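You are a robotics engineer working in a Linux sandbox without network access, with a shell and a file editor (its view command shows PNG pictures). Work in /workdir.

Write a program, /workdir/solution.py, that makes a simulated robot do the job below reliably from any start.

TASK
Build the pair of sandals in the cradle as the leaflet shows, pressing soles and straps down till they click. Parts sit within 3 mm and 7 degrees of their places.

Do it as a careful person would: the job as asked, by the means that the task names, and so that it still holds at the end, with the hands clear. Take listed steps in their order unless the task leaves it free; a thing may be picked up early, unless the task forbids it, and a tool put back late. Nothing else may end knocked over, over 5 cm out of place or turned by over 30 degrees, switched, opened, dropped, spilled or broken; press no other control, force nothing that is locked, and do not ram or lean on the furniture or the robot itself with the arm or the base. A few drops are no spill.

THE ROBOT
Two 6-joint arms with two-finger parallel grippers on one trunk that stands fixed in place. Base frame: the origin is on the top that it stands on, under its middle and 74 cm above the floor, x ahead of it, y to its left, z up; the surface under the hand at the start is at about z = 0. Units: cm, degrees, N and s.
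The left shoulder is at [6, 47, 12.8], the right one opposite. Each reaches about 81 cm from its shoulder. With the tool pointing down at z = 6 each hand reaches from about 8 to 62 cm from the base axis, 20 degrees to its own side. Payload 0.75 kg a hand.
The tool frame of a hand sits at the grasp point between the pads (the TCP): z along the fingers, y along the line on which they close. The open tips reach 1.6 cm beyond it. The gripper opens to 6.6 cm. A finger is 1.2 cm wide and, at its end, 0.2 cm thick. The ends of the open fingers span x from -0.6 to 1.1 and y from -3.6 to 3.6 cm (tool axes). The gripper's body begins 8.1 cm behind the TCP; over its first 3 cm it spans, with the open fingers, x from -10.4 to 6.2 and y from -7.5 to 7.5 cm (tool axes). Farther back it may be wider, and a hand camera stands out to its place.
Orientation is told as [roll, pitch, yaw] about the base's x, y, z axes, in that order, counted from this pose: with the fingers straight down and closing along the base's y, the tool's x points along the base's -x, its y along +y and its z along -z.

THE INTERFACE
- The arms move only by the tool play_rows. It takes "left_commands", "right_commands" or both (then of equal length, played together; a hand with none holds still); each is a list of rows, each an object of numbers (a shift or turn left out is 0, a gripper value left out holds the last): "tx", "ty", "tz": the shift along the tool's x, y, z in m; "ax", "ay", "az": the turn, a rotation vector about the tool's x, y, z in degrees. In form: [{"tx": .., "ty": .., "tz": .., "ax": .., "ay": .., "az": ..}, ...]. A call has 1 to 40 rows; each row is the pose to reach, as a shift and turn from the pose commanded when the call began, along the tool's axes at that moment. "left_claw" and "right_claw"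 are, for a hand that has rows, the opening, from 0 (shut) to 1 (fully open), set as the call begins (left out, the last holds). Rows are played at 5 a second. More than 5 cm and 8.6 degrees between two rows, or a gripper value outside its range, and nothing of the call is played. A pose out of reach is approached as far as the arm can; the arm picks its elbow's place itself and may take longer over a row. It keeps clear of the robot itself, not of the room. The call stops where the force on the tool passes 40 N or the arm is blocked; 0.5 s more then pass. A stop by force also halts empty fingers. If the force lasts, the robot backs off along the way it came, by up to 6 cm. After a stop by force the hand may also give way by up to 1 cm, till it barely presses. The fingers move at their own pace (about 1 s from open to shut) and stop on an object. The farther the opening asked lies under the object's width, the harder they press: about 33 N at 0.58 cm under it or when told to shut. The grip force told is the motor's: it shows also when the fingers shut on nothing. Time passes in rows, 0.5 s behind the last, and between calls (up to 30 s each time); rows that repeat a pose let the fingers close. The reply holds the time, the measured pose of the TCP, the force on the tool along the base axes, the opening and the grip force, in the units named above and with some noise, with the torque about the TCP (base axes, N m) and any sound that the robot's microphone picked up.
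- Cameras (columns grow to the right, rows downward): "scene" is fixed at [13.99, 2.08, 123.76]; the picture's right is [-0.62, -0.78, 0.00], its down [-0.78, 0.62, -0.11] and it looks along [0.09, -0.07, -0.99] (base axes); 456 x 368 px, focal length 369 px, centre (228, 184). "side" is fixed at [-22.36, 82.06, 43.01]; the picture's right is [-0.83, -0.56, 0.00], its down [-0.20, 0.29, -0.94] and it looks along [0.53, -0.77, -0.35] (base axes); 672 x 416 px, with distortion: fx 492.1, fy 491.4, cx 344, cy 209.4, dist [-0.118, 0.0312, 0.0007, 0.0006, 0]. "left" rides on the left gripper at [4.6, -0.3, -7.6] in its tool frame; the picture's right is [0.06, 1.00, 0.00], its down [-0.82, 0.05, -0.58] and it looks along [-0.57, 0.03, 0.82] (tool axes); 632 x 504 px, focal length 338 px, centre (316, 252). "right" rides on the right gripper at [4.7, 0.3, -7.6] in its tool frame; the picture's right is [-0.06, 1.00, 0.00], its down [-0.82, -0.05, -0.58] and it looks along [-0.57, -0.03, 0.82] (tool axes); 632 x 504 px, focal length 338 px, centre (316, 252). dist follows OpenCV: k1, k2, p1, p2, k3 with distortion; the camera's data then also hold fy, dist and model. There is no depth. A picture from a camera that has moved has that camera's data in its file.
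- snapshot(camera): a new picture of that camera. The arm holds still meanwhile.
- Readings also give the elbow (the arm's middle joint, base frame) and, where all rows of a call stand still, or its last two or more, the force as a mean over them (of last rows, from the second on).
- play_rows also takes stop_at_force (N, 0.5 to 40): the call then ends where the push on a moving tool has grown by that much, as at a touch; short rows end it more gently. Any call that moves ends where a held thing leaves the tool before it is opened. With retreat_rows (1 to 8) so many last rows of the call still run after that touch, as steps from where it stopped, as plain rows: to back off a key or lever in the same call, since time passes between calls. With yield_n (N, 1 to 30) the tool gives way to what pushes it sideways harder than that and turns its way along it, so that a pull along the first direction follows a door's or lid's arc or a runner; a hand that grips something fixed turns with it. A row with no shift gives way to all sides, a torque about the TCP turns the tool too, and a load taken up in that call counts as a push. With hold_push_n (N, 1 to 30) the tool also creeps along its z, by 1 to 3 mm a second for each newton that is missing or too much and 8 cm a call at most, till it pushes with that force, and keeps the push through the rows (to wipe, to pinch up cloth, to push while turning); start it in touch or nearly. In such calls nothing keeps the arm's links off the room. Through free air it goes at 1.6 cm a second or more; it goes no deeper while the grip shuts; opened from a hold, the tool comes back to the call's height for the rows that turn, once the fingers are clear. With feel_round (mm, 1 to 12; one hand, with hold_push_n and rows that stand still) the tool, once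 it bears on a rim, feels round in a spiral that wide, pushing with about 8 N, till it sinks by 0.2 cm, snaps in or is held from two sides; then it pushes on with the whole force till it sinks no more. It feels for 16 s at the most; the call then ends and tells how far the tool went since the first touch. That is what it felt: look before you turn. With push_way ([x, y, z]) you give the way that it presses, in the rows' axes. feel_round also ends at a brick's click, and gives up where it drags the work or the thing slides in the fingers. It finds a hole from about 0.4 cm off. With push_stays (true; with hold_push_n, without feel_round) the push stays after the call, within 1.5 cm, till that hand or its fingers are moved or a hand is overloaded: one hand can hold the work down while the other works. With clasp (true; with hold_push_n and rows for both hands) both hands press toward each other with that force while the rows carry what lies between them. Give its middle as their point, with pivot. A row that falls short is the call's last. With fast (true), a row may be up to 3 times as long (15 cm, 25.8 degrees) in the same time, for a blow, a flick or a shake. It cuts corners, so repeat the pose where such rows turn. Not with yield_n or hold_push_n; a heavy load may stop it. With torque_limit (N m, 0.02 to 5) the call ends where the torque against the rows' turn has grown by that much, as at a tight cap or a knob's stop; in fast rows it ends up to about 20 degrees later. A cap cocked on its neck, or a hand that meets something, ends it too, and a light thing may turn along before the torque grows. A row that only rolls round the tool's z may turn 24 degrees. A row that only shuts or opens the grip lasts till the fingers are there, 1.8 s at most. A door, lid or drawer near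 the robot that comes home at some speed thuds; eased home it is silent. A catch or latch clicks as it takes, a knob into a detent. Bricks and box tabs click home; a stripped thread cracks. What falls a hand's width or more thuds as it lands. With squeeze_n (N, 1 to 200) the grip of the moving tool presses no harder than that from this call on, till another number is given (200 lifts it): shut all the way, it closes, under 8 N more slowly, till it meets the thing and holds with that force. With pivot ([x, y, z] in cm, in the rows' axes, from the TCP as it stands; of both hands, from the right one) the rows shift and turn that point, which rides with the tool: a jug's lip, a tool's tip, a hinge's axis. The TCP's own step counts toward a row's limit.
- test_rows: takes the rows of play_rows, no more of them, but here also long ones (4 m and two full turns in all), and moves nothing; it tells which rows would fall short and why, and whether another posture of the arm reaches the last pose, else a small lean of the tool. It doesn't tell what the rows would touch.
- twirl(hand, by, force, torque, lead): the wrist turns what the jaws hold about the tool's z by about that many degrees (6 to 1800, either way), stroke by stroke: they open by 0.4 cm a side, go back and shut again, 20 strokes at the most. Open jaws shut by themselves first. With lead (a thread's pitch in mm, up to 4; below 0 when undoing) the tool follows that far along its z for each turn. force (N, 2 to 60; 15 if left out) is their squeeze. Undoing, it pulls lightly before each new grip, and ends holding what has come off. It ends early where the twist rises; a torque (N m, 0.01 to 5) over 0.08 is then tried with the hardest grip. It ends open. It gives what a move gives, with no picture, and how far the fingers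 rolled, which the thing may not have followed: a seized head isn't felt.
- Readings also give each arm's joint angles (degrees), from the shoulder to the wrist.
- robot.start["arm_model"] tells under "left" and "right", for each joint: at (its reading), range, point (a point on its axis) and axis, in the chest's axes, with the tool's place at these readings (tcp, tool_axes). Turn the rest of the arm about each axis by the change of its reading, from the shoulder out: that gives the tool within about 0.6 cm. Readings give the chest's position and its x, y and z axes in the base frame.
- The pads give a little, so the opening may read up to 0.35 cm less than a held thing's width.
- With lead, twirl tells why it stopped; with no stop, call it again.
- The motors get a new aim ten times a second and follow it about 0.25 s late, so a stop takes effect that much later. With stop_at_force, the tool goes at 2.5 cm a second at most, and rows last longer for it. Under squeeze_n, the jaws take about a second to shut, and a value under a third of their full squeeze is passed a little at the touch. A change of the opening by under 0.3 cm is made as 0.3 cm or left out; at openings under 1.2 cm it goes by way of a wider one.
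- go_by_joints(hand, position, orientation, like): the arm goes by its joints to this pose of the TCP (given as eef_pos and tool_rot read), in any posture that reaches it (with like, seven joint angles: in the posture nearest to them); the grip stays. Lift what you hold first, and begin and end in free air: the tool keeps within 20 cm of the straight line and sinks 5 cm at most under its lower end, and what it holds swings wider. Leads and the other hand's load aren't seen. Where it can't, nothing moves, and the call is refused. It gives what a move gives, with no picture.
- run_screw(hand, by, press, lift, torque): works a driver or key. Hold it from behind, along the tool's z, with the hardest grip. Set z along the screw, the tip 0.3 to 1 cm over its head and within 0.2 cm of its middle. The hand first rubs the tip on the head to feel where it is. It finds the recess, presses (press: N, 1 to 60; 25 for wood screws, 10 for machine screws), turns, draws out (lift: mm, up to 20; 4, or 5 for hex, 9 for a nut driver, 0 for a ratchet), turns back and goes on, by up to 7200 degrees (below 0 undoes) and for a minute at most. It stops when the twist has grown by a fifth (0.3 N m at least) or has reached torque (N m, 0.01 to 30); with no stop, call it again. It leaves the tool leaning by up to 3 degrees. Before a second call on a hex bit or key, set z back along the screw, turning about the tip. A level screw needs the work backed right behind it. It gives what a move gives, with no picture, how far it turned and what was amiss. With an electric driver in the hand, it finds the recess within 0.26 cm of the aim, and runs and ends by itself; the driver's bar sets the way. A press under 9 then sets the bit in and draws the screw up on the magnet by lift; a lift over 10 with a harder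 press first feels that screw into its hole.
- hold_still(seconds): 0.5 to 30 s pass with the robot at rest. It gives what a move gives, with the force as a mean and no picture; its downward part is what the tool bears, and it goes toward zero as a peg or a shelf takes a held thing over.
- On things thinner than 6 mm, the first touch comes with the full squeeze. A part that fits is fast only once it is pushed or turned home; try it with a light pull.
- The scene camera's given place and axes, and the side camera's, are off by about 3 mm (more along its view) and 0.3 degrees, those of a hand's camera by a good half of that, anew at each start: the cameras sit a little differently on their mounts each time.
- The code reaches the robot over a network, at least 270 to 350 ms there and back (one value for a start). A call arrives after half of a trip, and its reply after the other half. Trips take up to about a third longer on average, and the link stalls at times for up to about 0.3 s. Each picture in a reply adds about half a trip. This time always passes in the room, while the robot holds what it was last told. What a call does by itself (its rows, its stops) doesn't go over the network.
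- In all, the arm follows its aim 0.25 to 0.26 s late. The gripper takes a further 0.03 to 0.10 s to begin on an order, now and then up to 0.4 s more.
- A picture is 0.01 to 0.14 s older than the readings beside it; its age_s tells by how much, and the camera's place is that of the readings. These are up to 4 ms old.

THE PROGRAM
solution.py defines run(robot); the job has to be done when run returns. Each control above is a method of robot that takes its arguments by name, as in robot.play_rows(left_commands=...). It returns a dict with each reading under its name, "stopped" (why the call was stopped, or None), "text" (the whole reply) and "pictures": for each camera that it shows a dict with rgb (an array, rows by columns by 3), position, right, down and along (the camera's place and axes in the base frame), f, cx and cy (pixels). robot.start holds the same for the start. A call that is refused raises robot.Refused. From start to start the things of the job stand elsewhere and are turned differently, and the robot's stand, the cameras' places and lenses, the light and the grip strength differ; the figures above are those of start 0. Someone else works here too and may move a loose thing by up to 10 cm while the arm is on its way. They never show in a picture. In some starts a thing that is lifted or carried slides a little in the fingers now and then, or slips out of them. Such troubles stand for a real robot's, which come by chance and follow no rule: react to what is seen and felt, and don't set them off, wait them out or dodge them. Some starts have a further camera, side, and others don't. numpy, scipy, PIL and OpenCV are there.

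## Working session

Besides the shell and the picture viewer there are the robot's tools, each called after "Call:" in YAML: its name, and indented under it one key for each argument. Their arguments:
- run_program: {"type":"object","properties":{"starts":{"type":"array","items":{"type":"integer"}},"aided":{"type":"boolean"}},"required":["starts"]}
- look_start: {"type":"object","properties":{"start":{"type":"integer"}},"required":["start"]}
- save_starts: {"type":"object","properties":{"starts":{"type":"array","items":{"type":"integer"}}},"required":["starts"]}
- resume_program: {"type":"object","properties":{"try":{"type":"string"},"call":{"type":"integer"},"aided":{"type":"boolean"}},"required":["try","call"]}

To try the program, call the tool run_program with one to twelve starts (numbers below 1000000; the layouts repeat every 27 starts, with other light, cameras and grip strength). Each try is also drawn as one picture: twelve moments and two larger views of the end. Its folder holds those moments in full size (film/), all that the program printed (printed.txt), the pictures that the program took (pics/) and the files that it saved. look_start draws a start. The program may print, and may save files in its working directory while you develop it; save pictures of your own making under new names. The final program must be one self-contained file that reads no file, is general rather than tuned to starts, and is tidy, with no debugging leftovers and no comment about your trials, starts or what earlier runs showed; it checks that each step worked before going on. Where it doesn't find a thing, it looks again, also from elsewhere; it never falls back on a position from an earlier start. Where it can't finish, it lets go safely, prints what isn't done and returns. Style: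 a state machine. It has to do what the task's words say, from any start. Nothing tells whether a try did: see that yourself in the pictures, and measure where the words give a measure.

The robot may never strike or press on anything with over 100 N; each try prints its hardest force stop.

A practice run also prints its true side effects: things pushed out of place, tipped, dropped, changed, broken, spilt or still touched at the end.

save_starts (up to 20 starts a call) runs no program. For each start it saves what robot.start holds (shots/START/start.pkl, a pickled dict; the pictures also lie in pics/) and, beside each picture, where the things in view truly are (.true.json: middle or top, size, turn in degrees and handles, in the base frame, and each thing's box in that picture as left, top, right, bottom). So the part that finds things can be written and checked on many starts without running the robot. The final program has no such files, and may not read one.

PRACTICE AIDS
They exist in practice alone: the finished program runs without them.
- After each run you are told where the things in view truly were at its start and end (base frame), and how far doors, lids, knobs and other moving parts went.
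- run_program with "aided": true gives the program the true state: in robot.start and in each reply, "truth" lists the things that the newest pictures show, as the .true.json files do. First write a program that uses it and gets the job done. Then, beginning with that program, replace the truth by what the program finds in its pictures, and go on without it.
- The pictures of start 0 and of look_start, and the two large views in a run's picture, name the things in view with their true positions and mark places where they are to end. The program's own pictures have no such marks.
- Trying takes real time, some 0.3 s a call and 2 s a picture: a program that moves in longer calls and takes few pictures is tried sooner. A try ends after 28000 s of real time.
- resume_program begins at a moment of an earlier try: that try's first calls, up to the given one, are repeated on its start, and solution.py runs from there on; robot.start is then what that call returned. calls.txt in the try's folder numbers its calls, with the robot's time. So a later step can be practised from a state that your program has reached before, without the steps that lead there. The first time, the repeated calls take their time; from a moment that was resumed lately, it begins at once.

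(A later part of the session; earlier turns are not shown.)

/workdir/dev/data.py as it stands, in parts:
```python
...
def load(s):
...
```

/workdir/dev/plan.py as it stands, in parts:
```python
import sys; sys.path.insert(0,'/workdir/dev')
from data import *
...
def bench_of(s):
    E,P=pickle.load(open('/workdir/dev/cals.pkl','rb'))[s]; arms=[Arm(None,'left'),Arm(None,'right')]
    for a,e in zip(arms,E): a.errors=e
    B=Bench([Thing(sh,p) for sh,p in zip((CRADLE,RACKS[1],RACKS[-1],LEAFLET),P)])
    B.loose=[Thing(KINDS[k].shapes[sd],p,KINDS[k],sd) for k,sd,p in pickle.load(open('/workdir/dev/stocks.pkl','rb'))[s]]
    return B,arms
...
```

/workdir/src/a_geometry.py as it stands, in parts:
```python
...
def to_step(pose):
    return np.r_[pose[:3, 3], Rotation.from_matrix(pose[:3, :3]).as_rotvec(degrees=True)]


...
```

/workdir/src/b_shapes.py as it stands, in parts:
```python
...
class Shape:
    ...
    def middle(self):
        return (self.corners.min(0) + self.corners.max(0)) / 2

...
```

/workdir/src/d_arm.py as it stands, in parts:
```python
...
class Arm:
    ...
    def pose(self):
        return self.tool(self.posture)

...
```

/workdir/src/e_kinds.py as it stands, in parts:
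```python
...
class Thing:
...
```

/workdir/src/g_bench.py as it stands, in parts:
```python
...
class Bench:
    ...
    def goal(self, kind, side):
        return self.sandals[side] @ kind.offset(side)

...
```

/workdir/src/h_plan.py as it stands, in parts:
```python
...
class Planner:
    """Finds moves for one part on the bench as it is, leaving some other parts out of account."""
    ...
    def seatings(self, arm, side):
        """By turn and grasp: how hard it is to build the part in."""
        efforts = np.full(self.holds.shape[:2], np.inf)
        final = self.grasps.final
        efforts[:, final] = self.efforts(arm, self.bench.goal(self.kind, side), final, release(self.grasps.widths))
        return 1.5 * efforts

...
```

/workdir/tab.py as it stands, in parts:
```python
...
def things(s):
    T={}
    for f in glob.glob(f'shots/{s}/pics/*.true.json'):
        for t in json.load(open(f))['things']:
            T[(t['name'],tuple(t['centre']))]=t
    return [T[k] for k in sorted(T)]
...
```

View /workdir/start0/pics/000_scene.png

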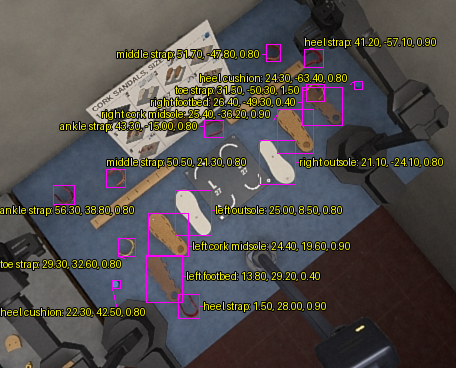

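```bash
cd /workdir && time python3 dev/plan.py [3,5] 2>&1 | grep -v Warn | cut -c1-200; cat tab.py | head -20
```

```text
  lift = np.degrees(np.arccos(wrist[..., Z] / reach) - np.arccos((36 + reach ** 2) / (2 * upper * reach))) - crook
  elbow = 180 + crook - np.degrees(np.arccos((1836 - reach ** 2) / (60 * upper)))
outsole 30 30; cork midsole 30 30; heel cushion 10 8; footbed 30 30; toe strap 143 36; middle strap 146 36; ankle strap 148 36; heel strap 332 16; 
start 3
outsole       1 [22. 13.  1.] 2.3 l w5.0 b0 [-69.  15. 114.   1.  50. -71.] [-62.  36.  76.   1.  67. -60.]  0.1
outsole      -1 [46. -6.  1.] - | - 0.1
cork midsole  1 [28. 23.  1.] 2.3 l w5.0 b0 [-50.   5. 127.  -0.  46. -43.] [-62.  35.  75.   1.  69. -60.]  0.1
cork midsole -1 [ 28. -22.   1.] 2.0 r w5.0 b0 [ 49.   6. 126.   3.  47.  44.] [57. 25. 91.  2. 64. 59.]  0.1
heel cushion  1 [20. 49.  1.] 2.4 l w2.3 b15 [  9. -14. 150.  -0.  57.  -0.] [-73.  27.  88.  17.  60. 102.]  0.1
heel cushion -1 [ 42. -58.   1.] 2.7 r w2.3 b30 [ -2.  13. 121. -40.  48. -70.] [ 76.  18. 107. -35.  54. -80.]  0.1
footbed       1 [30. 35.  0.] 3.3 l w4.9 b0 [-29.  -3. 139.   0.  43. -27.] [-62.  34.  74.   1.  71. -60.]  0.1
footbed      -1 [ 30. -39.   0.] 2.0 r w4.9 b0 [ 18.  -7. 143.   3.  44.  12.] [57. 24. 90.  2. 66. 59.]  0.1
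toe strap     1 [55. 29.  1.] 4.8 l w5.5 b54 [ -8.  30.  96. -45.  43. -85.] [ -73.   34.   90.   66.   56. -108.]  0.1
toe strap    -1 [ 22. -43.   1.] - | 3.1 r w5.5 b120 [  3.   1. 137.   9.  67.  -7.] [ 18.   8. 132.  31.  61.  41.] [ 27. -31.] 1.1
middle strap  1 [40. 13.  2.] 2.3 l w5.3 b0 [-46.  29.  84.   2.  64. 146.] [-58.  38.  64.   1.  76. -55.]  0.1
middle strap -1 [ 51. -45.   2.] 2.3 r w5.3 b0 [ 1. 24. 92.  2. 63. -9.] [53. 28. 81.  2. 71. 54.]  0.1
ankle strap   1 [26. 32.  1.] 4.1 l w4.6 b54 [-56. -19. 162.  67.  20. -78.] [-80.  31.  96.  65.  60.  66.]  0.1
ankle strap  -1 [ 39. -51.   1.] 4.8 r w4.6 b68 [-11.  -3. 142.  16.  20. 155.] [ 81.  27. 112. -80.  68. 137.]  0.1
heel strap    1 [42. 34.  2.] - | - 1.4
heel strap   -1 [ 57. -30.   1.] - | - 1.2

start 5
outsole       1 [24. 13.  1.] 2.4 l w5.0 b-14 [-59.  17. 110. -16.  56. 112.] [-57.  40.  67. -11.  80. 125.]  0.1
outsole      -1 [ 27. -28.   1.] 2.0 r w5.0 b0 [ 44.   0. 134.   4.  45.  68.] [57. 26. 92.  3. 62. 57.]  0.1
cork midsole  1 [30. 25.  1.] 2.0 l w5.0 b0 [-45.   5. 127.   0.  48. -43.] [-62.  35.  74.   1.  71. -62.]  0.1
cork midsole -1 [ 30. -55.   1.] 2.1 r w5.0 b-14 [-13.  -3. 140. -16.  43. -89.] [52. 31. 83. 14. 75. 48.]  0.1
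heel cushion  1 [57. 21.  1.] 2.7 l w2.3 b30 [ -20.   36.   81.  -30.   44. -117.] [-79.  27.  92.  35.  60.  83.]  0.1
heel cushion -1 [ 59. -39.   1.] 2.0 r w2.3 b0 [ 8. 44. 60.  3. 76. 38.] [61. 21. 95.  3. 64. 61.]  0.1
footbed       1 [27. 39.  0.] 2.9 l w3.5 b0 [-20. -14. 150.  -1.  44.   9.] [-64.  33.  75.   1.  71. -64.]  0.1
footbed      -1 [ 31. -40.   0.] 2.0 r w4.9 b0 [ 15.  -5. 141.   5.  44.  13.] [57. 24. 90.  3. 66. 57.]  0.1
toe strap     1 [60. 30.  1.] - | 2.7 l w5.5 b90 [-17.  50.  50.   1.  80.  35.] [ -19.   46.   57.    1.   76. -119.] [58. 28.] 0.3
toe strap    -1 [ 23. -41.   1.] - | 3.2 r w0.3 b90 [ 33.  -6. 143.  -7.  62. -30.] [ 30.  14. 121.  13.  73.  15.] [ 25. -35.] 1.3
middle strap  1 [47. -9.  1.] - | 2.6 r w5.3 b90 [  43.   47.   55.    3.   77. -121.] [ 39.  14. 114.   3.  52. -60.] [ 34. -22.] 0.2
middle strap -1 [ 44. -54.   1.] 7.5 r w5.3 b42 [ -19.    7.  145.  145.   22. -158.] [ 69.  21. 105. -51.  51. -76.]  | 2.9 r w5.3 b90 [-11.  20. 105.   3.  56. -11.] [ 41.  14. 113.   3.  52. -59.] 
ankle strap   1 [31. 44.  1.] 0.5 l w4.6 b48 [ 21.  15. 128. -35.  70. 149.] [-78.  29.  93.  57.  60.  70.]  0.1
ankle strap  -1 [47.  2.  1.] - | 1.4 l w4.6 b75 [-49.  54.  44.   8.  68. -27.] [-42.  17. 110. -17.  45.  70.] [33. 15.] 0.2
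heel strap    1 [59. 48.  1.] 3.5 l w4.3 b-24 [  8.  51.  47. -18.  93. 121.] [-55.  42.  57. -19.  94. -55.]  0.1
heel strap   -1 [ 46. -32.   1.] 1.8 r w4.3 b-8 [  14.   30.   83.   16.   84. -148.] [55. 24. 86. 10. 75. 53.]  0.1
import json,glob,pickle,sys
def things(s):
    T={}
    for f in glob.glob(f'shots/{s}/pics/*.true.json'):
        for t in json.load(open(f))['things']:
            T[(t['name'],tuple(t['centre']))]=t
    return [T[k] for k in sorted(T)]
if __name__=='__main__':
  from collections import defaultdict
  D=defaultdict(list)
  for s in range(27):
    for t in things(s): D[t['name']].append((s,t))
  for n in D:
    print('==',n,len(D[n]), set(tuple(t['size']) for s,t in D[n]), set(k for s,t in D[n] for k in t))
    print('; '.join(f"{s}:{t['centre'][0]:.0f},{t['centre'][1]:.0f},{t['centre'][2]} y{t['yaw']:.0f}"+(f" t{t['tilt']}" if t['tilt'] not in (0,) or 'strap' in n else '') for s,t in D[n]))
real	0m9.873s
user	0m9.666s
sys	0m0.485s
```

```bash
cd /workdir && cat > /tmp/d1.py <<'E'
import sys; sys.path.insert(0,'/workdir/dev')
from plan import *
np.seterr(all='ignore')
B,arms=bench_of(3)
print([t.pose[:3,3] for t in (B.cradle,*B.racks,B.leaflet)], to_step(B.leaflet.pose))
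for kind in KINDS:
    for part,side in zip(sorted(B.of(kind,B.loose),key=lambda t:-t.side if kind.handed else -t.middle[1]),(1,-1)):
        if kind is KINDS[7] or (kind is KINDS[0] and side<0):
            P=Planner(B,arms,part)
            print(kind.name,side,part.middle,(part.pose[:3,:3]*100), put(part.pose,part.shape.corners)[:,2].min()*100)
            for a in arms: print(a.hand,np.isfinite(P.picks[a]).sum(),P.picks[a].min(),np.isfinite(P.seatings(a,side)).sum(),P.seatings(a,side).min())
        B.loose.remove(part); B.built.append(Thing(part.shape,B.goal(kind,side),kind,side))
E
python3 /tmp/d1.py; python3 - <<'E'
import sys; sys.path.insert(0,'/workdir')
import os; os.chdir('/workdir')
from tab import things
for s in range(27):
    T=things(s)
    print(s,' | '.join(f"{t['name'][:1]}{t['name'].split()[-1][:3]} {t['centre'][0]:.0f},{t['centre'][1]:.0f} y{t['yaw']:.0f}" for t in T if any(k in t['name'] for k in('sole','footbed'))))
E
```

```text
[array([32., -3.,  0.]), array([47., 26.,  0.]), array([ 47., -31.,   0.]), array([63., -3.,  0.])] [63. -3.  0.  0.  0.  0.]
outsole -1 [46. -6.  1.] [[   2.  100.    2.]
 [-100.    2.   -0.]
 [  -0.   -2.  100.]] 1.1332925431432077
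left 0 inf 9 2.1325667863329083
right 0 inf 30 1.9500000000000002
heel strap 1 [42. 34.  2.] [[-86.  13.  50.]
 [-12. -99.   7.]
 [ 50.  -0.  86.]] 11.181916196420872
left 39 1.510893354203853 16 0.0
right 0 inf 10 0.0
heel strap -1 [ 57. -30.   1.] [[  8.  99.  -8.]
 [-70.  11.  71.]
 [ 71.   0.  70.]] -5.6734382162448584
left 0 inf 2 0.8052260293055933
right 48 0.5011000834488856 16 0.0
0 lmid 24,20 y5 | lfoo 14,29 y-4 | lout 25,8 y-3 | rmid 25,-36 y-5 | rfoo 26,-49 y5 | rout 21,-24 y175
1 lmid 26,25 y3 | lfoo 26,37 y-4 | lout 29,15 y-5 | rmid 31,-31 y0 | rfoo 25,-41 y-12 | rout 29,-20 y-2
2 lmid 30,24 y2 | lfoo 28,34 y-1 | lout 27,13 y-18 | rmid 18,-32 y-4 | rfoo 26,-43 y-11 | rout 28,-20 y-6
3 lmid 29,23 y-4 | lfoo 31,35 y0 | lout 22,13 y5 | rmid 28,-22 y5 | rfoo 30,-39 y7 | rout 46,-6 y-89
4 lmid 29,24 y-1 | lfoo 22,36 y-4 | lout 16,13 y12 | rmid 27,-54 y28 | rfoo 31,-41 y0 | rout 27,-26 y-85
5 lmid 30,25 y-2 | lfoo 27,39 y-28 | lout 24,13 y19 | rmid 30,-55 y90 | rfoo 31,-40 y1 | rout 28,-28 y-25
6 lmid 25,25 y-1 | lfoo 28,35 y-5 | lout 26,15 y-176 | rmid 31,-31 y0 | rfoo 31,-41 y0 | rout 31,-20 y-12
7 lmid 29,25 y-4 | lfoo 30,34 y0 | lout 20,12 y163 | rmid 11,-29 y6 | rfoo 34,-38 y-10 | rout 33,-22 y-4
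8 lmid 29,30 y2 | lfoo 26,40 y0 | lout 27,20 y-4 | rmid 24,-25 y-1 | rfoo 26,-36 y0 | rout 17,-16 y2
9 lmid 31,25 y-2 | lfoo 26,36 y12 | lout 34,15 y-4 | rmid 30,-30 y-5 | rfoo 29,-42 y-8 | rout 33,-20 y1
10 lmid 27,25 y-4 | lfoo 26,35 y5 | lout 28,14 y5 | rmid 27,-31 y-7 | rfoo 25,-43 y10 | rout 29,-20 y-4
11 lmid 33,23 y-1 | lfoo 24,37 y-20 | lout 18,12 y1 | rmid 37,-54 y-103 | rfoo 24,-39 y-6 | rout 34,-24 y162
12 lmid 32,20 y11 | lfoo 33,31 y5 | lout 28,8 y0 | rmid 31,-36 y0 | rfoo 26,-48 y-22 | rout 31,-26 y5
13 lmid 29,25 y10 | lfoo 32,36 y-7 | lout 30,15 y0 | rmid 29,-30 y2 | rfoo 32,-42 y-22 | rout 31,-20 y1
14 lmid 33,25 y6 | lfoo 31,35 y0 | lout 29,14 y7 | rmid 30,-30 y-1 | rfoo 26,-45 y5 | rout 23,-20 y-7
15 lmid 24,24 y177 | lfoo 26,38 y2 | lout 31,15 y0 | rmid 30,-31 y-5 | rfoo 27,-42 y0 | rout 29,-21 y3
16 lmid 13,22 y166 | lfoo 33,30 y-6 | lout 58,35 y109 | rmid 32,-31 y5 | rfoo 29,-40 y-1 | rout 23,-21 y-4
17 lmid 30,24 y-1 | lfoo 31,35 y0 | lout 27,14 y8 | rmid 21,-31 y-5 | rfoo 34,-45 y4 | rout 23,-20 y-171
18 lmid 47,-4 y90 | lfoo 20,36 y-4 | lout 24,20 y-120 | rmid 30,-30 y-2 | rfoo 32,-40 y3 | rout 30,-20 y8
19 lmid 24,24 y-3 | lfoo 28,37 y26 | lout 31,13 y-7 | rmid 19,-31 y-1 | rfoo 24,-43 y-10 | rout 31,-21 y0
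20 lmid 23,12 y135 | lfoo 28,27 y7 | lout 46,43 y171 | rmid 31,-36 y0 | rfoo 30,-46 y-5 | rout 29,-26 y175
21 lmid 24,24 y-5 | lfoo 25,35 y12 | lout 31,15 y0 | rmid 29,-30 y-5 | rfoo 31,-41 y-2 | rout 30,-19 y173
22 lmid 20,23 y2 | lfoo 31,34 y7 | lout 31,15 y0 | rmid 31,-25 y7 | rfoo 31,-38 y1 | rout 48,-4 y88
23 lmid 31,25 y0 | lfoo 27,39 y-14 | lout 28,15 y9 | rmid 16,-31 y1 | rfoo 25,-44 y15 | rout 28,-21 y-7
24 lmid 26,24 y-8 | lfoo 30,39 y32 | lout 29,13 y0 | rmid 31,-31 y0 | rfoo 25,-41 y3 | rout 25,-21 y-3
25 lmid 31,25 y0 | lfoo 33,36 y14 | lout 23,14 y18 | rmid 29,-32 y5 | rfoo 28,-45 y24 | rout 26,-20 y-17
26 lmid 16,25 y-1 | lfoo 34,36 y1 | lout 22,14 y4 | rmid 28,-31 y5 | rfoo 32,-44 y-6 | rout 21,-20 y-18
```

```bash
cd /workdir && df -h . | tail -1; du -sh runs; ls runs/018_start1 runs/018_start1/pics | head -24; head -c 600 runs/018_start1/calls.txt; python3 - <<'E'
import pickle
L=pickle.load(open('/workdir/runs/018_start1/log.pkl','rb'))
e=L[5]; print(e.keys(), e['pic'].keys(), e['read'].keys()); print(e['truth'][:3] if e['truth'] else None)
E
```

```text
/dev/vda        252G  2.4G   79G   3% /
866M	runs
runs/018_start1:
calls.txt
film
film.png
log.pkl
pics
printed.txt
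solution.py

runs/018_start1/pics:
000_left.json
000_left.png
000_right.json
000_right.png
000_scene.json
000_scene.png
000_side.json
000_side.png
006_scene.json
006_scene.png
008_left.json
008_left.png
011_left.json
011_left.png
1 1.1 s go_by_joints
2 5.2 s play_rows
3 6.5 s go_by_joints
4 8.8 s play_rows
5 9.1 s snapshot
6 12.8 s play_rows
7 13.1 s snapshot
8 16.2 s play_rows
9 16.6 s snapshot
10 19.4 s play_rows
11 19.8 s snapshot
12 24.1 s play_rows
13 24.5 s snapshot
14 29.2 s play_rows
15 33.7 s play_rows
16 35.8 s play_rows
17 36.1 s snapshot
18 40.8 s play_rows
19 42.4 s play_rows
20 42.8 s snapshot
21 47.4 s play_rows
22 50.5 s play_rows
23 50.8 s snapshot
24 55.5 s play_rows
25 56.8 s play_rows
26 57.1 s snapshot
27 60.0 s play_rows
28 60.4 s snapshot
29 65.1 s play_rows
30 68.4 s play_rows
31 68.7 s snapshotdict_keys(['cam', 'tag', 'pic', 'read', 'truth']) dict_keys(['position', 'right', 'down', 'along', 'f', 'cx', 'cy', 'age_s', 'rgb']) dict_keys(['stopped', 't', 'left_eef_pos', 'left_tool_rot', 'left_contact_force', 'left_wrist_torque', 'left_opening', 'left_finger_force', 'left_joint angles', 'left_elbow', 'right_eef_pos', 'right_tool_rot', 'right_contact_force', 'right_wrist_torque', 'right_opening', 'right_finger_force', 'right_joint angles', 'right_elbow', "left joints allow a turn about the tool's z of", 'chest position', 'chest axes'])
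[{'name': 'left outsole', 'centre': [28.9, 14.8, 0.8], 'size': [17.2, 6.8, 1.6], 'yaw': -5.0, 'tilt': 0, 'foot_top_z': [0.0, 1.6]}, {'name': 'heel cushion', 'centre': [50.4, 35.3, 0.8], 'size': [2.3, 2.3, 1.6], 'yaw': -11.0, 'tilt': 0, 'foot_top_z': [0.0, 1.6]}, {'name': 'right outsole', 'centre': [29.1, -20.4, 0.8], 'size': [17.2, 6.8, 1.6], 'yaw': -2.0, 'tilt': 0, 'foot_top_z': [0.0, 1.6]}]
```

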